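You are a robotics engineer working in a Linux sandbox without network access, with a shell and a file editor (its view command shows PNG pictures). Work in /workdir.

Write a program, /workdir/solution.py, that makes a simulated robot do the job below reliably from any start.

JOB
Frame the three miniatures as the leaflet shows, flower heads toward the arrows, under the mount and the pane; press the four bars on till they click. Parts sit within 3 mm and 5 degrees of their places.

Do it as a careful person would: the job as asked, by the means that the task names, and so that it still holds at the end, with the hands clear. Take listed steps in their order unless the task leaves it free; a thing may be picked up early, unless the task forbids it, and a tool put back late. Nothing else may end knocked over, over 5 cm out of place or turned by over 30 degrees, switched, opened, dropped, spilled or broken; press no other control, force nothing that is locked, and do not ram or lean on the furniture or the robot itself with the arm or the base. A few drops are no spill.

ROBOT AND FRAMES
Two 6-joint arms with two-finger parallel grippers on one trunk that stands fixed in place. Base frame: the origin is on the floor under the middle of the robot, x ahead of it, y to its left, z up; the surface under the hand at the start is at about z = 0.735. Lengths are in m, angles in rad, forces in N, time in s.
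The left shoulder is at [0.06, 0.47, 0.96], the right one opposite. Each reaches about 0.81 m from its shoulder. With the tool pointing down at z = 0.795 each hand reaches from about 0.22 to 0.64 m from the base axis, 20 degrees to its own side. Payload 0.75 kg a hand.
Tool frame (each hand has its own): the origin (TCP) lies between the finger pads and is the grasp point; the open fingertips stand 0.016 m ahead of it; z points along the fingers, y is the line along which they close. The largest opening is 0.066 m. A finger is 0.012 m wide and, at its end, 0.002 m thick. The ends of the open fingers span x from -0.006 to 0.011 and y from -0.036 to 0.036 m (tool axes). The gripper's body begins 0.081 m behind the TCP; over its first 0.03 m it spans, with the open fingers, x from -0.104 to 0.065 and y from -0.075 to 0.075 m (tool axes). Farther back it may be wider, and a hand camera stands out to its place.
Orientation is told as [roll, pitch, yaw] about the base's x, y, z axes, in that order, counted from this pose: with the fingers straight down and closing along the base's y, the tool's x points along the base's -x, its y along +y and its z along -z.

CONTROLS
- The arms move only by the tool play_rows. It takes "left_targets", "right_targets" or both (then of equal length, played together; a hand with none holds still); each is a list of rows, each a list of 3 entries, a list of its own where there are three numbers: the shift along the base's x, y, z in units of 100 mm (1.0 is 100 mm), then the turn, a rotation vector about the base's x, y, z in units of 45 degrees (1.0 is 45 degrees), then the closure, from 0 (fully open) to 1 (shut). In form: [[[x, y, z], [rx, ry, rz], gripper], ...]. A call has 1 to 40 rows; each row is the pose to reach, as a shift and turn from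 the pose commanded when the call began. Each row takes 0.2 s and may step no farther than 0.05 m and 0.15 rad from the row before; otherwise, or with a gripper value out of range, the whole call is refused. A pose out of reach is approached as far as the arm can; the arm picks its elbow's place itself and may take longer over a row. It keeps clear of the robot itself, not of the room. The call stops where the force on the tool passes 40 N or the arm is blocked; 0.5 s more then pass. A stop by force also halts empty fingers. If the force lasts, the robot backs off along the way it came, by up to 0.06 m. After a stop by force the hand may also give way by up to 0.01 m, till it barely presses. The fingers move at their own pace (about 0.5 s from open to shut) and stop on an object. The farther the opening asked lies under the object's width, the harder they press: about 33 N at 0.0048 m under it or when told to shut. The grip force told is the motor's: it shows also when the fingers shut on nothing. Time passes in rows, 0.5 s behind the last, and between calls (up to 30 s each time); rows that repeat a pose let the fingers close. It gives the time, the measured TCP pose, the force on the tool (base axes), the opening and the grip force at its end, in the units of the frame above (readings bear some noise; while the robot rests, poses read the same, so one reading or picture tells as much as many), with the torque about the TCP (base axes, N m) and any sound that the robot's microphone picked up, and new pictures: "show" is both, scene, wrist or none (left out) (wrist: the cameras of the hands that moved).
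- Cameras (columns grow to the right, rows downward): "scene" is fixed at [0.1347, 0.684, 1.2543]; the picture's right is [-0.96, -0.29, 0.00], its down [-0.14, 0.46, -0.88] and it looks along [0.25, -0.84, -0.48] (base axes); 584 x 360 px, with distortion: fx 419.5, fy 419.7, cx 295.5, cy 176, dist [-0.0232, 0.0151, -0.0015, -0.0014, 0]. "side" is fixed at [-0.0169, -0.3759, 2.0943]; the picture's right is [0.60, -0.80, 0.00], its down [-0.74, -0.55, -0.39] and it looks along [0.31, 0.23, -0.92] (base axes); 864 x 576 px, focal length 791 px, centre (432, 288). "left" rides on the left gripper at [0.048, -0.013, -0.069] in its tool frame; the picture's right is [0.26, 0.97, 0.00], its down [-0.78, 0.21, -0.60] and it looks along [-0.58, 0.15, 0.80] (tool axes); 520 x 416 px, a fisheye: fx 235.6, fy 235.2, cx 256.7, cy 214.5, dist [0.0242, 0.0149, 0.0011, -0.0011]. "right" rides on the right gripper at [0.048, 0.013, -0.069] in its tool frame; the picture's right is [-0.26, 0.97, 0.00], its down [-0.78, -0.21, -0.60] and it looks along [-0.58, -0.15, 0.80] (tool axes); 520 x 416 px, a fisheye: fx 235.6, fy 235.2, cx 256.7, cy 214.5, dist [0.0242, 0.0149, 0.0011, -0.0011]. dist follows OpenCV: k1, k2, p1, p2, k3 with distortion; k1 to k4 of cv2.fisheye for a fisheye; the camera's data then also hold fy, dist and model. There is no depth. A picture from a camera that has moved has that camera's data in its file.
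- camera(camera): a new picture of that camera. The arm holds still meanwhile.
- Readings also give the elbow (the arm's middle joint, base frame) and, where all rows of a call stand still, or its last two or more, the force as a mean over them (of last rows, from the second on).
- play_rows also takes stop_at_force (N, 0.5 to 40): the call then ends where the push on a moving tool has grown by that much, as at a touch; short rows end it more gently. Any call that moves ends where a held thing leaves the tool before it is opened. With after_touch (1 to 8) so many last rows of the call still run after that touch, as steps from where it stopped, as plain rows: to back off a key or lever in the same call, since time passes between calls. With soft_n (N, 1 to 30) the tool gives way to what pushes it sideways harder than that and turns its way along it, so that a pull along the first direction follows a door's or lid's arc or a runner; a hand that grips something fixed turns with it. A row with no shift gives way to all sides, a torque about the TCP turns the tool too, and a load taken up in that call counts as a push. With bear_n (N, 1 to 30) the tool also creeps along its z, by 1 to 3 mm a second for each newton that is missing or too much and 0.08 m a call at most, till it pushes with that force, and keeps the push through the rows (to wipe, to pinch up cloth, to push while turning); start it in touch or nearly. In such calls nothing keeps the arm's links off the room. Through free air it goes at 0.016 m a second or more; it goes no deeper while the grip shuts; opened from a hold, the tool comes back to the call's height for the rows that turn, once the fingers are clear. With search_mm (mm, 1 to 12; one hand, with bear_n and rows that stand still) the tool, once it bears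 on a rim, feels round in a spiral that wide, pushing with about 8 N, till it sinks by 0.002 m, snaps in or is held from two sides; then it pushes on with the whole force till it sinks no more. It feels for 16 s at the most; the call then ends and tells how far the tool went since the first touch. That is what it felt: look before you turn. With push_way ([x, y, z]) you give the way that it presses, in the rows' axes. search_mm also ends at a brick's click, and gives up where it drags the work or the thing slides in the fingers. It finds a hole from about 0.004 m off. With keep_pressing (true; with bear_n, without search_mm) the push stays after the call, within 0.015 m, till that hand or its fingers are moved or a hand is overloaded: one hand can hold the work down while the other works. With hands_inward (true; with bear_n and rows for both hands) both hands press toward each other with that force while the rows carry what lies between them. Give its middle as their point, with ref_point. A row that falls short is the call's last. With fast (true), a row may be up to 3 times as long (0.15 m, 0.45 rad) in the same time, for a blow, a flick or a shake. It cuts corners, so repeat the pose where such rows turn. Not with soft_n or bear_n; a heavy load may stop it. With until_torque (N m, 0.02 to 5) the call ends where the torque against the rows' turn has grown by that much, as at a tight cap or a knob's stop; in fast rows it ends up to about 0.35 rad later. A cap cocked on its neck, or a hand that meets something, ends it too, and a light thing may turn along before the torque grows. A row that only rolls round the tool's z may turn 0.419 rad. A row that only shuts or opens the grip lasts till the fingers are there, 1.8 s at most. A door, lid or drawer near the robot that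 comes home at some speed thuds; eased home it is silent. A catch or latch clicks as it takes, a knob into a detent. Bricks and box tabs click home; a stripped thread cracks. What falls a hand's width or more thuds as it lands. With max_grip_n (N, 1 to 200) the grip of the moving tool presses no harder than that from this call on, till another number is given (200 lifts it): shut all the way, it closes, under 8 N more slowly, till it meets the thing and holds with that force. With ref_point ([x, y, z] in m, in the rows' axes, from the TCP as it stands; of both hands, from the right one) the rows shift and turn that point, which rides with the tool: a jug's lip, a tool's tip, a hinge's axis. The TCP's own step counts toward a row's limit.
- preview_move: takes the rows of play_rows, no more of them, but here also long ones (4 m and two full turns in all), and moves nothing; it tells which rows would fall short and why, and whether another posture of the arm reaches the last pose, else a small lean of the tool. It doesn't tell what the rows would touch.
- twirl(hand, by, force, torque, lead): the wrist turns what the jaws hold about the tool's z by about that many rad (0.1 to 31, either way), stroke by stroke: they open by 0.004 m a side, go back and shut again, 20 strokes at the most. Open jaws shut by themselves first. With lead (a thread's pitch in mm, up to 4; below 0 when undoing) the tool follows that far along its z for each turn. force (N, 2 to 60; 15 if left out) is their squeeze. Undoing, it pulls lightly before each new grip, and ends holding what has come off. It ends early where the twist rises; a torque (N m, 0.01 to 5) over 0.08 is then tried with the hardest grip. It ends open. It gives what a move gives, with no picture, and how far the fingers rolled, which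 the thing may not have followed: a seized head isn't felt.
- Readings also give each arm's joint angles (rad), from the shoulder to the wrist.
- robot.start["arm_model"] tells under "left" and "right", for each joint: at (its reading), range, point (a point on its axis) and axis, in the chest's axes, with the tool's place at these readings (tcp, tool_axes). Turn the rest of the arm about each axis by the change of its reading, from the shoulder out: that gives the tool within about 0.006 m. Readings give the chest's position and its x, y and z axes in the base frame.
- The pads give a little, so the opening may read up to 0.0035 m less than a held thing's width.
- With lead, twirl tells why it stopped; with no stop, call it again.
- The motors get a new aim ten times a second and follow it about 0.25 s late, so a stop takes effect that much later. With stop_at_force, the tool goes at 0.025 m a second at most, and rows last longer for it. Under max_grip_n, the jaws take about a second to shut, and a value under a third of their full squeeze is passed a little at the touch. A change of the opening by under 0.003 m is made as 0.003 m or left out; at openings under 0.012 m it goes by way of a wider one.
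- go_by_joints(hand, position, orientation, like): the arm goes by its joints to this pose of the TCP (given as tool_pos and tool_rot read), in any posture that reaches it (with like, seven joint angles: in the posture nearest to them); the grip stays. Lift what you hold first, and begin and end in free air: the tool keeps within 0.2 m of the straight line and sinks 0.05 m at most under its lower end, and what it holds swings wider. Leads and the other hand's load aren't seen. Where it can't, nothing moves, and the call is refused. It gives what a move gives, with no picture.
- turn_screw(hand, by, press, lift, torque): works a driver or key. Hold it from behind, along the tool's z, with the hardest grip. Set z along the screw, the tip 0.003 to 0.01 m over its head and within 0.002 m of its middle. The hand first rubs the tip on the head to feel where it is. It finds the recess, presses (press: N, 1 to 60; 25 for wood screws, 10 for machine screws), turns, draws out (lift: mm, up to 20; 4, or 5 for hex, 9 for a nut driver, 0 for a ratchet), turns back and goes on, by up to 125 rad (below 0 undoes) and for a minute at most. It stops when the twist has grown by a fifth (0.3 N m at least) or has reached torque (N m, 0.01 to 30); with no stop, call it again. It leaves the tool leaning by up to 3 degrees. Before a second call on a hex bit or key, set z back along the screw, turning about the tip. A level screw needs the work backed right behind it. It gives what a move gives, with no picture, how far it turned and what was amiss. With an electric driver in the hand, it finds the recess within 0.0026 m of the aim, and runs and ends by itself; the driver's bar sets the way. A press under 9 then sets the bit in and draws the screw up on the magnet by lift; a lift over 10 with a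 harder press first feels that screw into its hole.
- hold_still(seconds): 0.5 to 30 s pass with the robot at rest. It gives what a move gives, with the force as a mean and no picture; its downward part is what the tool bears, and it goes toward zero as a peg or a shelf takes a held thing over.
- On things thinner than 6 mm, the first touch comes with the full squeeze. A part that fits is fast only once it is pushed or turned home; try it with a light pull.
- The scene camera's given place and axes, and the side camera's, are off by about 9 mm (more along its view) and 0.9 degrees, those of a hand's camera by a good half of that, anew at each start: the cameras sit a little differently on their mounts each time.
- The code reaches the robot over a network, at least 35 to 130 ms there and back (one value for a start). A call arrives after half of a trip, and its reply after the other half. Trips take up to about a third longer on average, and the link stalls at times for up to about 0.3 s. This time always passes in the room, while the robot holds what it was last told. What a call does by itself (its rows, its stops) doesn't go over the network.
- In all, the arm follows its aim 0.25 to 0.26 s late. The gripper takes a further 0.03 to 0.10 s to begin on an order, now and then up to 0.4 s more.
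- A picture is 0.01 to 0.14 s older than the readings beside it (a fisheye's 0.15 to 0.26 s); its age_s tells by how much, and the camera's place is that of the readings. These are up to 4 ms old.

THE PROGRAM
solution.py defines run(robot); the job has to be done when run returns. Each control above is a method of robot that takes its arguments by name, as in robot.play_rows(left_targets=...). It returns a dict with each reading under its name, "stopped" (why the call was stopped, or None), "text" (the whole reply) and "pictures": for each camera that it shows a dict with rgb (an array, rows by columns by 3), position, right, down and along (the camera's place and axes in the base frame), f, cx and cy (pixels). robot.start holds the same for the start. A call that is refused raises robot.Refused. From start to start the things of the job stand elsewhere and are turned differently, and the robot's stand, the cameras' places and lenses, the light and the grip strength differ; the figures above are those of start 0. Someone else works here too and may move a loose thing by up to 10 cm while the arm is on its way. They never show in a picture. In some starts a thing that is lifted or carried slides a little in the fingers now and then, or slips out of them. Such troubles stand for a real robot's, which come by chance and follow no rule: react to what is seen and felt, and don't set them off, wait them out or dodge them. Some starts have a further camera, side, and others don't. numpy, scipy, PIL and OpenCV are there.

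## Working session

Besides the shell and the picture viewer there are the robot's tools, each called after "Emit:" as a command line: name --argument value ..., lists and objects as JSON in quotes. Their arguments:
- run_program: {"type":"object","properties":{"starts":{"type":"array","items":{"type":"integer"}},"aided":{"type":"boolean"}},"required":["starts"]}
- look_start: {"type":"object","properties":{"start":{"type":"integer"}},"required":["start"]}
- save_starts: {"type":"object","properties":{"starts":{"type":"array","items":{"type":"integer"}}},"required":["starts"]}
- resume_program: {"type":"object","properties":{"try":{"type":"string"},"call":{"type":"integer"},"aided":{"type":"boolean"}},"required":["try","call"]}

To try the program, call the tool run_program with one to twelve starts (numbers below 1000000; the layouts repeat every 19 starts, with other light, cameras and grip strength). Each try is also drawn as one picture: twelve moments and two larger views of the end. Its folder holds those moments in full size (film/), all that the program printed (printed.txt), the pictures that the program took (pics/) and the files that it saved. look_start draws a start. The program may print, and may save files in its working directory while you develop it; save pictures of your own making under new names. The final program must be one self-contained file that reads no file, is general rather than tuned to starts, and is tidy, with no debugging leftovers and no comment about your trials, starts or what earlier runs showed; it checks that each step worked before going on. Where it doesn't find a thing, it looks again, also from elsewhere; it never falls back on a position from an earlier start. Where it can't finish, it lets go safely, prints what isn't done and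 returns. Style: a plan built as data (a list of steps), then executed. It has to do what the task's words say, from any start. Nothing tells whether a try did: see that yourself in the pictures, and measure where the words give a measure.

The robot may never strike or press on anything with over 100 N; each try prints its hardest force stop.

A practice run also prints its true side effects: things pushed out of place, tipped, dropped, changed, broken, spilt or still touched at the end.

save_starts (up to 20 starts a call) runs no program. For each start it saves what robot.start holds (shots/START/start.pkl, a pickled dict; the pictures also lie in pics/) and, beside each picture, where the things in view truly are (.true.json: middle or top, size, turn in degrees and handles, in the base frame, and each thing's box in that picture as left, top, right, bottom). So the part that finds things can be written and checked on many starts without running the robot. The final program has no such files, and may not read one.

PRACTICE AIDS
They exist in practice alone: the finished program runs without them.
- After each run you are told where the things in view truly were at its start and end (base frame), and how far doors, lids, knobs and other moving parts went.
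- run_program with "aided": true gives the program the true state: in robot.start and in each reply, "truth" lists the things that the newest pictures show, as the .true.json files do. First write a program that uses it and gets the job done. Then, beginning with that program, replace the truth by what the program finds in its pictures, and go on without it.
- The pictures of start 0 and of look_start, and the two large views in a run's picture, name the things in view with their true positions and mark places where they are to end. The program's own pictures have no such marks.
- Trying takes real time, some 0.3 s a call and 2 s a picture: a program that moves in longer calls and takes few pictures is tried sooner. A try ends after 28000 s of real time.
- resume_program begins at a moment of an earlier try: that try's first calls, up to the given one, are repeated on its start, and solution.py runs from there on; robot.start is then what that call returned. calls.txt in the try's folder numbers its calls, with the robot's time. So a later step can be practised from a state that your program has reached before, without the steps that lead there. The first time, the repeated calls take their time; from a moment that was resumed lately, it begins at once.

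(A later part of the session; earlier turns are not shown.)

```bash
cd /workdir; cat src/f_things.py src/g_move.py
```

```text
# ---------------------------------------------------------------- the things of the job

LEANS = np.arange(-20, 36, 5) * DEG
HALF_TURN = flat(0, 0, 0, np.pi)
PATIENCE, PATIENCE_AFTER_FALL = 8, 3


def opening_for(width):
    return min(width + 12 * MM, FULL_OPENING)


def leaning_grips(holds):
    """The tool's poses in a thing's frame, and how awkward each is.

    Each hold has an awkwardness, a yaw, an offset along the jaws and a height for the fingertips.
    """
    grips, costs = [], []
    for (cost, yaw, offset, tips), flip, lean in itertools.product(holds, (0, np.pi), LEANS):
        axes = leaning_down(yaw + flip, lean)
        place = carry(flat(0, 0, 0, yaw), [offset, 0, tips + 5 * MM * abs(np.sin(lean))])
        grips.append(pose(place - axes @ FINGERTIPS, axes))
        costs.append(cost + (lean / (20 * DEG if lean > 0 else 10 * DEG)) ** 2)
    return np.array(grips), np.array(costs)


class Leaflet(Thing):
    def hues(self, view, at):
        """For each window of the drawing from above, how much it shows of each flower's hue."""
        inks = [view.ink(at @ pose(window), 5 * MM)[1].mean(0) for window in DRAWN_WINDOWS]
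        return np.array(inks) @ np.array(list(FLOWER_HUES.values())).T

    def recognised(self, view, fit, sides):
        index, likeness = view.likenesses(self.shape, fit.pose, ())
        drawn = self.shape.outline @ DARK > 0
        found = (likeness[drawn[index]] > 0.7).sum() / drawn.sum()
        return fit.pose if fit.error < 0.36 and sides[2] > 0.5 and found > 0.7 else None


@dataclass(eq=False)
class Part(Thing):
    """A thing that goes into the frame.

    `seats` are its places there, `rims` the heights above them of what it has to slip past, and `proud` is how
    far above them it is let go. It is `seated` once it was seen there, and `fast` once it is in for good:
    from then on it counts as a piece of the frame, to which it adds the shape `inlaid`. `patience` counts down
    the attempts to take it up where it lies. While it lies `astray`, it is best taken by its middle.
    """
    inlaid: Shape = None
    seats: tuple = ()
    rims: tuple = ()
    proud: float = 0.0
    fast: bool = False
    astray: bool = False
    patience: int = PATIENCE
    stands = ()
    rolls = (0,)

    def holds(self):
        """Where the jaws may close on it."""
        raise NotImplementedError

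    def confirmed(self, view, fit):
        return self.framed or max(view.ends(self.shape, fit.pose, X_AXIS)[1]) < 1

    def misfit(self, target):
        """How far its lower corners lie from a target's: the most sideways, the least and the most in height."""
        offsets = carry(inv(target) @ self.now(), self.shape.corners) - self.shape.corners
        return np.abs(offsets[:, :2]).max(), offsets[:, 2].min(), offsets[:, 2].max()

    def held_too_deep(self):
        """Whether the fingertips reach so far below it that they would come down first."""
        return carry(inv(self.pose), FINGERTIPS)[2] < min(0, *(tips for *_, tips in self.holds())) - 2.5 * MM

    def corners_held(self):
        return carry(self.pose, self.shape.corners)

    def rolled(self, grips, roll):
        """Grips turned about the part's length, with the lower fingertip about as high as before."""
        return pose(Z_AXIS * abs(np.sin(roll)) * (self.opening / 2 - 4 * MM), turn(X_AXIS * roll)) @ grips

    @property
    def width(self):
        return 2 * self.shape.size[1]

    @property
    def opening(self):
        return opening_for(self.width)


class Miniature(Part):
    stands = MINIATURE_STANDS

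    def holds(self):
        deep = [((offset / 8) ** 2, yaw, offset * MM, 1.2 * MM)
                for yaw in (0, np.pi / 2) for offset in (-6, -3, 0, 3, 6)]
        return deep + [(20, yaw, 0, 3.5 * MM) for yaw in (0, np.pi / 2)]

    def recognised(self, view, fit, sides):
        """It is a white square with a flower's head of the right hue, size and place, which also tells its top.

        One that was lost may lie on another, where some of its sides don't show.
        """
        points, ink = view.ink(fit.pose @ pose(self.shape.size * Z_AXIS), 18 * MM)
        heads = {colour: np.maximum(ink @ hue - 0.6 * norm(ink, axis=1), 0) for colour, hue in FLOWER_HUES.items()}
        colour = max(heads, key=lambda colour: heads[colour].sum())
        outlined = (sides > 0.6).sum() >= (4 if self.lost_at is None else 2)
        if not outlined or not self.name.startswith(colour) or heads[colour].mean() < 0.006:
            return None
        middle = np.average(points, 0, heads[colour])
        radius = np.sqrt(np.average(norm(points - middle, axis=1) ** 2, 0, heads[colour]))
        upright = flat(0, 0, 0, np.round(np.arctan2(-middle[0], middle[1]) / (90 * DEG)) * 90 * DEG)
        flowered = norm(middle - carry(upright, FLOWER_HEAD)) < 3 * MM and abs(radius - FLOWER_RADII[colour]) < 2 * MM
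        return fit.pose @ upright if flowered else None

    def confirmed(self, view, fit):
        if not view.shows(view.project(carry(fit.pose, 0.8 * self.shape.hull))).all():
            return True
        at = self.recognised(view, fit, np.ones(5))
        return at is not None and np.allclose(at, fit.pose)


class Sheet(Part):
    stands = SHEET_STANDS

    @property
    def sought(self):
        return self.inlaid if self.inlaid and self.seated else self.shape

    def holds(self):
        """The fingertips reach below it, but so little that the pane is inside the rim when they meet the mount."""
        deep = [(abs(notch) / 40 + (offset / 8) ** 2, 0, (notch + offset) * MM, -(self.proud or 3 * MM))
                for notch in (-60, 0, 60) for offset in (-6, -3, 0, 3, 6)]
        return deep + [(12 + abs(notch) / 3, 0, notch * MM, 0) for notch in (-60, 0, 60)]


class Bar(Part):
    rolls = np.arange(-15, 16, 5) * DEG

    @property
    def sought(self):
        return self.inlaid if self.framed or isinstance(self.holder, Hand) else self.shape

    def holds(self):
        farthest = 0.7 * self.shape.size[0] - 12 * MM
        return [((offset / (0.6 * self.shape.size[0])) ** 2, 0, offset, 3 * MM)
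                for offset in np.linspace(-farthest, farthest, 7)]

    def recognised(self, view, fit, sides):
        flanked = sides[2:4].min() > 0.25 and sides[2:4].max() > 0.85 and sides[4] > 0.78
        return fit.pose if flanked and view.ends(self.sought, fit.pose, X_AXIS) == ([1, 1], [-1, -1]) else None

    def confirmed(self, view, fit):
        short_of, past = view.ends(self.shape, fit.pose, X_AXIS)
        return self.framed or min(short_of) >= 0 >= max(past)


@dataclass(eq=False)
class Upset(Part):
    """A part as it lies when it has fallen over.

    `tips` are the turns that take it past its balance, and `grasps` the holds from which they can be made.
    """
    patience: int = PATIENCE_AFTER_FALL
    original: Part = None
    tips: tuple = ()
    grasps: tuple = ()

    def holds(self):
        return self.grasps


class BlankMiniature(Upset):
    def recognised(self, view, fit, sides):
        side = np.linspace(-17 * MM, 17 * MM, 21)
        logs = view.surface(fit.pose, side, side, self.shape.size[2:])[1]
        blank = logs.std(0).max() < 0.04 and np.ptp(logs.mean(0)) < 0.3
        return fit.pose if blank and (sides > 0.6).sum() >= 4 else None

    def confirmed(self, view, fit):
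        in_sight = view.shows(view.project(carry(fit.pose, self.shape.hull))).all()
        return not in_sight or self.recognised(view, fit, np.ones(5)) is not None


class FallenBar(Upset):
    """A bar on its back, with the sockets up, or on its side, with the gilt strip toward +v."""
    rolls = Bar.rolls

    def marks(self, view, at, v, z):
        """What the middle line of a face shows: gilt, wood with both sockets, bare wood or none of these."""
        length = self.shape.size[0]
        points, logs = view.surface(at, np.arange(4 * MM - length, length - 4 * MM, MM), [v], [z])
        light, socket = logs.mean(1), 85 * MM if length > 0.1 else 15 * MM
        depth = np.median(light) - max(light[abs(points[:, 0] - u) < 5 * MM].min() for u in (-socket, socket))
        redder, yellower = np.median(-np.diff(logs), 0)
        return None if redder < 0.08 else "gilt" if yellower > 1.2 * redder else "sockets" if depth > 0.12 else "wood"

    def recognised(self, view, fit, sides):
        _, half, height = self.shape.size
        facing = np.sign(inv(fit.pose)[1, 3])
        top, wall = self.marks(view, fit.pose, 0, height), self.marks(view, fit.pose, facing * half, height / 2)
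        marked = top == ("sockets" if 2 * half > height else "wood")
        goes_on = self.shape.size[0] < 0.1 and max(view.ends(self.shape, fit.pose, X_AXIS)[1]) > 0
        in_sight = view.shows(view.project(carry(fit.pose, self.shape.hull))).all()
        if not marked or goes_on or sides[4] < 0.55 or not in_sight:
            return None
        return fit.pose if (wall == "gilt") == (facing > 0) else fit.pose @ HALF_TURN

    def confirmed(self, view, fit):
        return True


def upsets_of(part):
    """The ways in which a miniature or a bar may lie after a fall."""
    def upset(kind, shape, tips, grasps, **more):
        return kind(f"fallen {part.name}", shape, part.rest, part.slack,
                    original=part, tips=tips, grasps=grasps, **more)

    def either_way(degrees, *axes):
        return [way * degrees * DEG * axis for way in (-1, 1) for axis in axes]

    if isinstance(part, Miniature):
        grasps = [(0, yaw, offset, 1.2 * MM) for yaw in (0, np.pi / 2) for offset in (-12 * MM, 12 * MM)]
        return [upset(BlankMiniature, part.shape, either_way(108, X_AXIS, Y_AXIS), grasps, turns=part.turns, sure=0.7)]
    length = part.shape.size[0]
    fallen = partial(upset, FallenBar, sketch=fallen_bar_sketch(length / MM), whole=0.4, sure=0.5, enough=0.4)
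    tips = either_way(84, X_AXIS) if length > 0.1 else either_way(118, Y_AXIS)
    return [fallen(fallen_bar_shape(length / MM, 10.2, 13.2), tips, [(0, 0, u * length, 3 * MM) for u in (-0.5, 0.5)]),
            fallen(fallen_bar_shape(length / MM, 6.6, 20.4), [48 * DEG * X_AXIS],
                   [(abs(u), 0, u * length, 13 * MM) for u in (-0.3, 0, 0.3)])]


class Kit:
    """Everything that lies on the table."""

    def __init__(self):
        def lying(height):
            return flat(0, 0, TABLE + height * MM)

        def either_way(*seats):
            return tuple(seat @ flip for seat in seats for flip in (np.eye(4), HALF_TURN))

        self.table = Thing("table", table_shape(), lying(0))
        self.trunk = Thing("trunk", TRUNK, np.eye(4))
        self.room_wall = Thing("wall", room_wall_shape(), pose(0.15 * Y_AXIS))
        self.frame = Thing("frame", frame_shape(), lying(0), turns=(-150, -30), whole=0.7, sure=0.7, enough=0.65)
        self.leaflet = Leaflet("leaflet", leaflet_shape(), lying(1) @ pose(axes=turn(X_AXIS * 75.5 * DEG)), (1, 1, 0.2),
                               (-105, -75), whole=0.6, sure=0.7)
        self.boards = [Thing(f"{which} board", board_shape(), lying(0), whole=0.5, sure=0.8)
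                       for which in ("one", "other")]
        self.miniatures = [Miniature(f"{colour} miniature", miniature_shape(), lying(7), (7, 3, 3), (-135, -45),
                                     sure=0.6, inlaid=miniature_shape(True), rims=(5.6 * MM,))
                           for colour in FLOWER_HUES]
        self.mount = Sheet("mount", mount_shape(), lying(9), (7, 3, 2), sure=0.75, enough=0.5,
                           inlaid=mount_shape(True), seats=either_way(flat(0, 0, 19.8 * MM)), rims=(5.2 * MM,))
        self.pane = Sheet("pane", pane_shape(), lying(9), (7, 3, 2), sure=0.5, enough=0.5, least=1.0,
                          seats=either_way(flat(0, 0, 21.8 * MM)), rims=(3.2 * MM,), proud=2 * MM)
        long_seats = either_way(*(flat(0, v * MM, 25 * MM) for v in (37, -37)))
        short_seats = either_way(*(flat(u * MM, 0, 25 * MM, np.pi / 2) for u in (102, -102)))
        self.long_bars = [Bar(f"{which} long bar", bar_shape(112.4), lying(3), (4, 8, 2), enough=0.45, seats=long_seats,
                              inlaid=bar_shape(112.4, True), rims=(6 * MM,), proud=1.5 * MM)
                          for which in ("first", "second")]
        self.short_bars = [Bar(f"{which} short bar", bar_shape(26), lying(3), (4, 8, 8), whole=0.9, enough=0.45,
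                               seats=short_seats, inlaid=bar_shape(26, True), rims=(12.6 * MM, 6 * MM), proud=1.5 * MM)
                           for which in ("first", "second")]
        self.frame_sides = [
            Thing("side", fallen_bar_shape(half, 8, 25), pose=flat(way * u, way * v, 0, yaw), holder=self.frame)
            for half, u, v, yaw in ((113, 0, 39, 0), (48, 104, 0, np.pi / 2)) for way in (-MM, MM)]
        self.pictures_spot = None
        self.bars = self.long_bars + self.short_bars
        self.parts = [self.mount, *self.miniatures, *self.bars, self.pane]
        for part in self.miniatures + self.bars:
            part.upsets = upsets_of(part)
        self.upsets = [upset for part in self.parts for upset in part.upsets]

    def loose_parts(self):
        return [part for part in self.parts if not part.seated]
# ---------------------------------------------------------------- paths

CRUISE = TABLE + 0.07
LONGEST_REACH = 0.587
BULGES = (0, -0.04, 0.04, -0.09, 0.09, -0.15)


def distances(points, things, farthest=0.03):
    """How far each point lies from the nearest of the things, up to a limit."""
    least = np.full(points.shape[:-1], farthest)
    for thing in things:
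        local = carry(inv(thing.now()), points)
        near = ((local > thing.shape.hull[0] - farthest) & (local < thing.shape.hull[-1] + farthest)).all(-1)
        least[near] = np.minimum(least[near], thing.shape.distance(local[near]))
    return least


def joint_path(hand, tools, angles):
    path = [angles]
    for tool in tools:
        path.append(hand.angles_for(tool, path[-1]))
    return path[1:]


def line(start, goal, step=0.02):
    way = gap(start, goal)
    count = max(2, int(max(norm(way[:3]) / step, norm(way[3:]) / 0.12)) + 1)
    return [moved(start, way * k / count) for k in range(1, count + 1)]


def arc(chain, start, goal, bulge, long_way):
    """Poses along an arc round the shoulder that bulges along x, with the hand spinning the short or the long way."""
    ends = []
    for tool in (start, goal):
        wrist = chain.wrist(tool) - chain.shoulder
        ends.append(np.array([np.hypot(*wrist[:2]), np.arctan2(wrist[1], wrist[0]), wrist[2], heading(tool)]))
    leans = [turn(-Z_AXIS * heading(tool)) @ tool[:3, :3] for tool in (start, goal)]
    lean = turn_of(leans[1] @ leans[0].T)
    way = ends[1] - ends[0]
    way[3] = wrapped(way[3]) - long_way * np.copysign(2 * np.pi, wrapped(way[3]))
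    length = norm(way[:3] * [1, 0.6, 1]) + 3 * abs(bulge)
    count = int(max(length / 0.04, np.hypot(way[3], norm(lean)) / 0.13)) + 2
    tools = []
    for share in np.arange(1, count + 1) / count:
        radius, bearing, height, yaw = ends[0] + share * way
        axes = turn(Z_AXIS * yaw) @ turn(lean * share) @ leans[0]
        ahead = radius * np.cos(bearing) + bulge * np.sin(np.pi * share) ** 0.6
        wrist = chain.shoulder + [ahead, radius * np.sin(bearing), height]
        tools.append(pose(wrist + chain.hand_length * axes[:, 2], axes))
    return np.array(tools)


def swing(hand, start, goal):
    """Poses along the way on which all joints turn evenly."""
    chain = hand.chain
    first, last = chain.inverse(start, hand.arm.angles), chain.inverse(goal, chain.posture(goal))
    count = int(norm(last - first) / 0.08) + 3
    return np.array([chain.forward(angles)[0] for angles in np.linspace(first, last, count)[1:]])


def flight(hand, goal):
    """The joint path up, over and down to a pose that keeps clear of the things, and a load over the table.

    None if there is none.
    """
    start, bulk, obstacles = hand.now(), hand.bulk(), hand.scene.besides(hand.load())
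    over = [raised(tool, max(0, CRUISE - carry(tool, bulk)[:, 2].min())) for tool in (start, goal)]
    rise = line(start, over[0]) if over[0][2, 3] > start[2, 3] + 2 * MM else []
    fall = line(over[1], goal) if over[1][2, 3] > goal[2, 3] + 2 * MM else []
    arcs = [(0, arc(hand.chain, *over, *way)) for way in itertools.product(BULGES, (False, True))]
    options = []
    for cost, tools in (*arcs, (100, swing(hand, *over))):
        room = distances(carry_all(tools, bulk), obstacles).min(1)
        if hand.load():
            inside = hand.scene.inside((tools @ hand.load().pose)[:, :3, 3])
            cost += (np.maximum(0.04 - inside, 0) ** 2).sum() / 0.025 ** 2
        reach = norm(hand.chain.wrist(tools) - hand.chain.shoulder, axis=1)
        if room.min() > min(0.004, room[0] - MM, room[-1] - MM) and reach.max() < LONGEST_REACH + 0.012:
            options.append((cost + len(tools) + (np.maximum(0.025 - room, 0) ** 2).sum() / 0.005 ** 2, tools))
    for _, tools in sorted(options, key=lambda option: option[0]):
        path = joint_path(hand, [*rise, *tools, *fall], hand.arm.angles)
        if all(hand.chain.room(angles) > 0 for angles in path[len(rise):]):
            return path
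    return None
```

```bash
cd /workdir; cat src/h_plan.py src/d_arm.py
```

```text
# ---------------------------------------------------------------- choosing hands, grips and resting places

LEG_COST = 10.0
TOUCH_OPENING = 4 * MM


class Trouble(Exception):
    """Something did not go as meant; the step may be tried again."""


@dataclass
class Leg:
    """One carry of a part: by which hand, in which grip, and to which pose on which thing."""
    hand: Hand
    grip: np.ndarray
    support: Thing
    place: np.ndarray

    def target(self):
        return self.support.now() @ self.place

    def over(self, part, height):
        """The tool's pose that holds the part so high above its target."""
        return raised(self.target(), height) @ inv(part.pose)

    def slid(self, part):
        """Whether the held part has left this grip."""
        slide = six_of(pose(-FINGERTIPS) @ part.pose @ self.grip @ pose(FINGERTIPS))
        return norm(slide[:3]) > 2.5 * MM or norm(slide[3:]) > 5 * DEG

    def check_grip(self, part):
        if self.slid(part):
            raise Trouble(f"the {part.name} slid in the jaws")


def strain(hand, wrists):
    """A cost for how far the arm has to stretch; endless beyond its reach."""
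    reach = norm(wrists - hand.chain.shoulder, axis=-1)
    return np.where(reach > LONGEST_REACH, np.inf, (np.maximum(reach - 0.52, 0) / 0.03) ** 2)


def hindrance(tools, opening, things):
    """A cost for how near the gripper comes to the things; endless where it would run into them.

    The fingertips, whose height is watched closely, may come a little nearer to what is beneath them.
    """
    fingers, body = gripper_points(opening)
    grace = np.outer(np.interp(FINGERTIPS[2] - fingers[:, 2], (3 * MM, 9 * MM), (2 * MM, 0.5 * MM)), Z_AXIS)
    by_fingers = distances(carry_all(tools, fingers) + grace, things).min(-1)
    by_body = distances(carry_all(tools, body), things).min(-1)
    cost = np.interp(by_fingers / MM, (-3, 0, 0.8, 2, 3), (170, 14, 4, 1, 0))
    cost += (np.maximum(20 * MM - by_body, 0) / (6 * MM)) ** 2
    return np.where((by_fingers < -3 * MM) | (by_body < 8 * MM), np.inf, cost)


def mistrust(hand, tools):
    """A cost for poses like those where this hand was in trouble."""
    cost = np.zeros(len(tools))
    for tool in hand.shunned:
        near = (abs(tools[:, :2, 3] - tool[:2, 3]) < (0.03, 0.1)).all(1)
        cost += 6 * near * np.exp(-(norm(tools[:, :3, :3] - tool[:3, :3], axis=(1, 2)) / 0.25) ** 2)
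    return cost


def free_places(scene, kit, part, margin=6 * MM, uneven=0):
    """The places on a board, or on the table between the things, that have room for a part."""
    others, cell = scene.besides(part, kit.table, kit.trunk), 5 * MM
    grid = lattice(np.arange(0.1, 0.8, cell), np.arange(-0.7, 0.7, cell), [TABLE])[:, :, 0]
    level = np.where(distances(grid + 3 * MM * Z_AXIS, others) < 2 * MM, 6 * MM, 0)
    level[(distances(grid + 14 * MM * Z_AXIS, others) < 7 * MM) | (scene.inside(grid) < cell)] = np.nan
    places = np.array([flat(x, y, TABLE, yaw) for x, y, yaw in itertools.product(
        np.arange(0.26, 0.6, 0.02), np.arange(-0.5, 0.51, 0.02), np.arange(8) * np.pi / 4)])
    footprint = lattice(*(np.linspace(-half, half, int(half / cell) + 2) for half in part.shape.size[:2] + margin), [0])
    cells = np.rint((carry_all(places, footprint.reshape(-1, 3)) - grid[0, 0]) / cell).astype(int)
    heights = level[cells[..., 0], cells[..., 1]]
    return [(kit.table, inv(kit.table.now()) @ raised(place, height.max()))
            for place, height in zip(places, heights) if np.ptp(height) <= uneven]


def resting_places(scene, kit, part):
    """Where a part can be put down and taken anew: on the free stands and, but for a sheet, on level places."""
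    others = [other for other in kit.parts if other in scene.besides(part)]
    boards = [board for board in kit.boards if board in scene.things and len(board.shape.boxes) > 1]
    stands = [(board, stand) for board, stand in itertools.product(boards, part.stands)
              if distances(carry(board.now() @ stand, part.shape.points), others).min() > 4 * MM]
    return stands if isinstance(part, Sheet) else stands + free_places(scene, kit, part)


def come_to_rest(shape, at, things):
    """The pose in which a stiff sheet lies on some level things, about in a given place and turn."""
    level = flat(*at[:2, 3], TABLE, yaw_of(at))
    ground = lattice(*(np.linspace(-half, half, int(half / (2 * MM))) for half in shape.size[:2]), [0.0]).reshape(-1, 3)
    for thing in things:
        local, boxes = carry(inv(thing.now()) @ level, ground * (1, 1, 0))[:, None], thing.shape.boxes
        over = ((local > boxes[:, 0]) & (local < boxes[:, 1]))[..., :2].all(2)
        ground[:, 2] = np.maximum(ground[:, 2], ((boxes[:, 1] - local)[..., 2] * over).max(1))
    planes = ConvexHull(np.vstack([ground, -0.01 * Z_AXIS])).equations
    plane = max(planes[planes[:, 2] > 0.5], key=lambda plane: plane[3] / plane[2])
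    return level @ pose(-plane[3] / plane[2] * Z_AXIS, turn(np.cross(Z_AXIS, plane[:3])))


def likeliest_rest(pane, sights, spot, things):
    """The pose of the pane, lying on the things about a spot, that agrees best with some pictures, and how well.

    Its long edges count most, so the best pose is tried again at other places along its length.
    """
    steps, yaws = lattice(*[np.arange(-2, 3)] * 3).reshape(-1, 3), np.arange(-180, 0, 2.5) * DEG

    def polished(at):
        for size in (3, 2, 1.2, 0.6):
            moves = np.array([flat(u * MM, v * MM, 0, yaw * 0.7 * DEG) for u, v, yaw in size * steps])
            poses = come_to_rest(pane.shape, at, things) @ moves
            shares = np.mean([view.tinting(pane.shape, inv(camera) @ poses) for view, camera in sights], 0)
            at = poses[shares.argmax()]
        return at, shares.max()

    def best(starts):
        return max(map(polished, starts), key=lambda rest: rest[1], default=(np.eye(4), 0))

    at, share = best(at for (view, camera), height in itertools.product(sights, (11 * MM, 26 * MM)) for at
                     in view.scan(pane.shape, camera, flat(0, 0, TABLE + height), yaws, spot - 0.14, spot + 0.14, 4))
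    return best(at @ flat(u * MM, 0, 0) for u in range(-40, 41, 10) if share)


def cheapest_chain(cost, awkward, final):
    """The cheapest chain of up to three legs from place 0 to a final place, given a cost for each place and hold.

    Gives its cost and its legs as (from, hold, to).
    """
    to_go, choices = np.where(final, 0, np.inf), []
    for _ in range(3):
        onward = cost + to_go[:, None]
        totals = cost + onward.min(0) + awkward + LEG_COST
        choices.append((totals.argmin(1), onward.argmin(0)))
        to_go = np.where(final, 0, totals.min(1))
    place, chain = 0, []
    for holds, ends in reversed(choices):
        if not final[place]:
            chain.append((place, holds[place], ends[holds[place]]))
            place = chain[-1][2]
    return to_go[0], chain


def effort(hands, tools, opening, things):
    """For each hand, a cost for taking each of the tool's poses."""
    by_hand = [strain(hand, hand.chain.wrist(tools)) + mistrust(hand, tools) for hand in hands]
    return hindrance(tools, opening, things) + by_hand


def route(scene, part, goals, rests=()):
    """The cost and the first leg of the easiest way to one of the goals, by way of resting places if need be."""
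    places, hands, others = [(part, np.eye(4)), *goals, *rests], scene.hands, scene.besides(part)
    poses = np.array([support.now() @ place for support, place in places])
    final = np.isin(np.arange(len(places)), 1 + np.arange(len(goals)))
    grips, awkward = leaning_grips(part.holds())
    held = part.holder in hands
    if held:
        grips, awkward = np.vstack([grips, [inv(part.pose)]]), np.r_[awkward, 3]
    cost = np.stack([strain(hand, carry_all(poses, hand.chain.wrist(grips))) for hand in hands], 1)
    if held:
        cost[0], rolls = np.inf, np.zeros(cost.shape[1:])
        cost[0, hands.index(part.holder), -1] = -3
    else:
        rolled = np.array([effort(hands, poses[0] @ part.rolled(grips, roll), part.opening, others)
                           + (roll / (4 * DEG)) ** 2 for roll in part.rolls])
        cost[0], rolls = rolled.min(0), np.take(part.rolls, rolled.argmin(0))
        cost[0] += part.astray * (grips[:, 0, 3] / (12 * MM)) ** 2
    weighed, tried = {0}, {(0, side, len(grips) - 1) for side in (0, 1) if held}

    def grip_at(place, side, grip):
        return part.rolled(grips[grip], rolls[side, grip] * (place == 0))

    while True:
        total, chain = cheapest_chain(cost.reshape(len(places), -1), np.tile(awkward, len(hands)), final)
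        if np.isinf(total):
            return total, None
        stops = [(place, *divmod(hold, len(grips))) for start, hold, end in chain for place in (start, end)]
        unweighed = {stop[0] for stop in stops} - weighed
        if unweighed:
            for place in unweighed:
                cost[place] = effort(hands, poses[place] @ grips, part.opening, others)
            weighed |= unweighed
        elif tried.issuperset(stops):
            return total, Leg(hands[stops[0][1]], grip_at(*stops[0]), *places[stops[1][0]])
        else:
            for stop in set(stops) - tried:
                if not hands[stop[1]].can_take(poses[stop[0]] @ grip_at(*stop), part.opening):
                    cost[stop] = np.inf
            tried.update(stops)


def tipped(upset, grip):
    """The lowest pose over a level place from which a part in this grip falls over, and how far it drops from there."""
    fingers, body = gripper_points(upset.opening)
    options = []
    for vector in upset.tips:
        tip = pose(axes=turn(vector)) @ pose(-upset.shape.hull.mean(0))
        lowest = carry(tip, upset.shape.hull)[:, 2].min()
        lift = max(MM - lowest, 3 * MM - carry(tip @ grip, fingers)[:, 2].min(),
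                   13 * MM - carry(tip @ grip, body)[:, 2].min())
        options.append((raised(tip, lift), lift + lowest))
    return min(options, key=lambda option: option[1])


def tipping_pose(scene, kit, upset):
    """Where the hand that holds a part best lets it fall over: low, with room, and where it can be taken up again."""
    hand, grip, lifts = upset.holder, inv(upset.pose), np.array([0, 10, 20, 30]) * MM
    tool, tools, costs = tipped(upset, grip)[0] @ grip, [], []
    for margin, uneven, cost in ((30 * MM, 0, 0), (16 * MM, 0, 3), (16 * MM, 7 * MM, 6), (6 * MM, 7 * MM, 12)):
        for support, place in free_places(scene, kit, upset, margin, uneven):
            at = support.now() @ place
            far = min(strain(each, at[:3, 3] + 0.2 * Z_AXIS).clip(0, 8) for each in scene.hands)
            near_edge = (max(0.12 - scene.inside(at[:3, 3]), 0) / 0.02) ** 2
            tools += [raised(at @ tool, lift) for lift in lifts]
            costs += [cost + far + near_edge + (lift / (8 * MM)) ** 2 for lift in lifts]
    tools = np.reshape(tools, (-1, 4, 4))
    choices = by_ease([hand], [tools, raised(tools, 0.05)], upset.opening, scene.besides(upset), costs)
    for _, column in itertools.islice(choices, 200):
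        if flight(hand, raised(tools[column], 0.01)):
            return tools[column]
    raise Trouble(f"there is no place to turn the {upset.name} over")


def touching(point, axes):
    """The tool's pose with the lowest edge of its shut fingertips at a point."""
    return pose(point - axes @ (FINGERTIPS + X_AXIS * np.clip(-40 * MM * axes[2, 0], -5 * MM, 5 * MM)), axes)


def by_ease(hands, tools, opening, things, awkward):
    """The hands that can take all poses of a column of the tool's poses, each with that column, the easiest first."""
    cost = np.max([effort(hands, row, opening, things) for row in tools], 0) + awkward
    for side, hand in enumerate(hands):
        away = tools[0] - hand.now()
        cost[side] += 0.3 * norm(away[:, :3, :3], axis=(1, 2)) + 3 * norm(away[:, :3, 3], axis=1)
    for side, column in zip(*np.unravel_index(np.argsort(cost, None), cost.shape)):
        if cost[side, column] < np.inf and all(hands[side].can_take(row[column], opening) for row in tools):
            yield hands[side], column


def easiest(*choice):
    for hand, column in by_ease(*choice):
        return hand, column
    raise Trouble("no hand gets there")


def toucher(scene, points):
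    """The hand, and the tool's axes, that suit best to push down on some points with the shut fingertips."""
    turns = np.array(list(itertools.product(np.arange(12) * 30 * DEG, LEANS[LEANS >= 0])))
    axes = np.array([leaning_down(*angles) for angles in turns])
    tools = np.array([[raised(touching(point, each), 5 * MM) for each in axes] for point in points])
    hand, column = easiest(scene.hands, tools, TOUCH_OPENING, scene.things, (turns[:, 1] / (12 * DEG)) ** 2)
    return hand, axes[column]


def raker(scene, part, top):
    """The way, the hand and the tool's axes to draw a part along the table: clear of the things and off the edge."""
    others = [thing for thing in scene.besides(part) if len(thing.shape.points)]
    outline = carry(part.now(), part.shape.points) * (1, 1, 0) + (TABLE + 10 * MM) * Z_AXIS

    def merit(way):
        room = np.mean([distances(outline + shift * way, others) for shift in (0.01, 0.025, 0.04)])
        far = min(strain(hand, top + 0.04 * way + (-0.06, 0, 0.2)).clip(0, 8) for hand in scene.hands)
        return room + 0.3 * min(scene.inside(top + 0.04 * way), 0.05) - far * MM

    for way in sorted((turn(Z_AXIS * yaw) @ X_AXIS for yaw in np.arange(16) * np.pi / 8), key=merit, reverse=True):
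        with suppress(Trouble):
            return way, *toucher(scene, [top, top + 0.04 * way])
    raise Trouble(f"no hand gets to the {part.name}")
# ---------------------------------------------------------------- the arms

FULL_OPENING = 66 * MM
POINTING_DOWN = np.diag([-1.0, 1.0, -1.0])
JOINTS = [0, 1, 3, 4, 5, 6]


def leaning_down(yaw, lean=0.0):
    """The tool's axes with the fingers down, turned about the vertical and leant about the closing line."""
    return turn(Z_AXIS * yaw) @ turn(Y_AXIS * lean) @ POINTING_DOWN


def heading(tool):
    return np.arctan2(-tool[0, 1], tool[1, 1])


class Chain:
    """An arm's kinematics, as its readings have them."""

    def __init__(self, start, side):
        model, chest = start["arm_model"][side], np.array(start["chest position"])
        self.home = np.array(model["at"])[JOINTS]
        self.pivots = np.array(model["point"])[JOINTS] + chest
        self.axes = unit(np.array(model["axis"])[JOINTS])
        self.ranges = np.array(model["range"])[JOINTS]
        self.tool = pose(model["tcp"] + chest, squared_up(np.array(model["tool_axes"]).T))
        self.shoulder, self.hand_length = self.pivots[1], norm(self.pivots[4] - self.tool[:3, 3])

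    def wrist(self, tool):
        return tool[..., :3, 3] - self.hand_length * tool[..., :3, 2]

    def posture(self, tool):
        """Rough joint angles for a tool that points about down."""
        x, y, _ = self.wrist(tool) - self.shoulder
        bearing, way = np.arctan2(y, x), np.sign(self.axes[0, 2])
        return np.array([way * bearing, 0.75, 1.45, 0, 0.95, way * wrapped(bearing - heading(tool))])

    def room(self, angles):
        """How far the joints stand from their nearest stop."""
        return np.minimum(angles - self.ranges[:, 0], self.ranges[:, 1] - angles).min()

    def forward(self, angles):
        """The tool's pose, and the rates of its place and turn (base axes) with the joints."""
        link, pivots, axes = np.eye(4), [], []
        for pivot, axis, angle in zip(self.pivots, self.axes, angles - self.home):
            pivots.append(carry(link, pivot))
            axes.append(link[:3, :3] @ axis)
            swing = turn(axis * angle)
            link = link @ pose(pivot - swing @ pivot, swing)
        tool = link @ self.tool
        return tool, np.vstack([np.cross(axes, tool[:3, 3] - pivots).T, np.transpose(axes)])

    def levers(self, angles):
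        """The levers of the hand's weight about the joints."""
        tool, rates = self.forward(angles)
        return np.cross(rates[3:].T, tool[:3, 2])[:, 2] * self.hand_length / 2 - rates[2]

    def inverse(self, goal, angles):
        for _ in range(25):
            tool, rates = self.forward(angles)
            step = np.linalg.solve(rates.T @ rates + 1e-6 * np.eye(6), rates.T @ gap(tool, goal))
            angles = angles + step / max(1, np.abs(step).max() / 0.4)
            if np.abs(step).max() < 1e-4:
                break
        return angles


class Arm:
    """Moves one arm in terms of its joints' readings, making up for their sag and friction.

    A joint trails its command by an amount that depends on its lever and on the way it slides. A small Kalman
    filter learns the rest: an offset of the commanded pose, each joint's local sag and each joint's friction.
    """
    SAG = np.array([0, -53, -19, -75, -20, 0]) * 1e-3
    FRICTION = np.array([2.8, 8.8, 6.7, 2, 3, 2.3]) * 1e-3
    FRICTION_BY_LEVER = np.array([0, 23.3, 0, 0, 0, 0]) * 1e-3
    LOCAL_DOUBT = np.diag((np.array([1.5, 3, 2.5, 1.5, 1.5, 1.5]) * 1e-3) ** 2)

    def __init__(self, robot, side):
        self.robot, self.side = robot, side
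        self.chain = Chain(robot.start, side)
        self.closure, self.snaps = 0.0, 0
        self.take(robot.start)
        self.aim = self.chain.forward(self.angles + 0.77 * self.SAG * self.chain.levers(self.angles))[0]
        self.learnt = np.zeros(18)
        self.doubt = block_diag(spread(0.7, 0.15), self.LOCAL_DOUBT, np.diag((0.15 * self.FRICTION) ** 2))

    def take(self, reply):
        axes = Rotation.from_euler("xyz", reply[f"{self.side}_tool_rot"]).as_matrix() @ POINTING_DOWN
        self.read = pose(reply[f"{self.side}_tool_pos"], axes)
        self.angles = self.chain.inverse(self.read, np.array(reply[f"{self.side}_joint angles"])[JOINTS])
        self.opening = reply[f"{self.side}_grip_width"]
        self.snaps += "snap" in reply["text"]
        self.reply = reply

    def trail(self, angles, ways):
        """How far the joints trail while they slide these ways, and the rates of that with the learnt values."""
        (tool, rates), levers = self.chain.forward(angles), self.chain.levers(angles)
        rows = np.hstack([-np.linalg.solve(rates, block_diag(np.eye(3), tool[:3, :3])), np.eye(6), np.diag(ways)])
        friction = self.FRICTION + self.FRICTION_BY_LEVER * abs(levers)
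        return self.SAG * levers + ways * friction + rows @ self.learnt, rows

    def play(self, aims):
        """Commands the poses one after another, with rows between them. Tells whether all were played."""
        rows, last = [], self.aim
        for aim in aims:
            step = gap(last, aim)
            count = int(max(norm(step[:3]) / 0.045, norm(step[3:]) / 0.14)) + 1
            rows += [moved(last, step * k / count) for k in range(1, count + 1)]
            last = aim
        for first in range(0, len(rows), 40):
            batch = rows[first:first + 40]
            steps = [gap(self.aim, row) for row in batch]
            targets = [[list(step[:3] * 10), list(step[3:] / (45 * DEG)), self.closure] for step in steps]
            self.take(self.robot.play_rows(**{f"{self.side}_targets": targets}))
            self.aim = batch[-1]
            if self.reply["stopped"] or "out of reach" in self.reply["text"]:
                self.aim, self.learnt[:6] = self.read, 0
                self.doubt[:6, :6] += spread(8, 1)
                return False
        return True

    def learn(self, ways, swing):
        """Learns from the joints that slid. After a wide swing they come to rest anywhere within their friction."""
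        trail, rows = self.trail(self.angles, ways)
        surprise, slid = self.chain.inverse(self.aim, self.angles) - self.angles - trail, abs(ways) > 0.9
        by_tool = inv(self.chain.forward(self.angles)[1])
        noise = by_tool @ spread(0.55, 0.1) @ by_tool.T + np.diag((0.7e-3 + min(swing / 0.05, 1) * self.FRICTION) ** 2)
        gain = self.doubt @ rows[slid].T @ inv((rows @ self.doubt @ rows.T + noise)[slid][:, slid])
        self.learnt += gain @ surprise[slid]
        self.doubt -= gain @ rows[slid] @ self.doubt

    def follow(self, path, free=True):
        """Runs through joint angles, a row each. In free air it learns from where it comes to rest."""
        swing, aims = abs(path[-1] - self.angles).max(), []
        kept = np.exp(-0.04 - swing / 0.25)
        self.learnt[6:12] *= kept
        fade(self.doubt, slice(6, 12), kept, self.LOCAL_DOUBT)
        for last, angles in zip([self.angles] + path[:-1], path):
            ways = np.clip((angles - last) / 2e-4, -1, 1)
            aims.append(self.chain.forward(angles + self.trail(angles, ways)[0])[0])
        arrived = self.play(aims + aims[-1:])
        if arrived and free:
            self.learn(ways, swing)
        return arrived
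```

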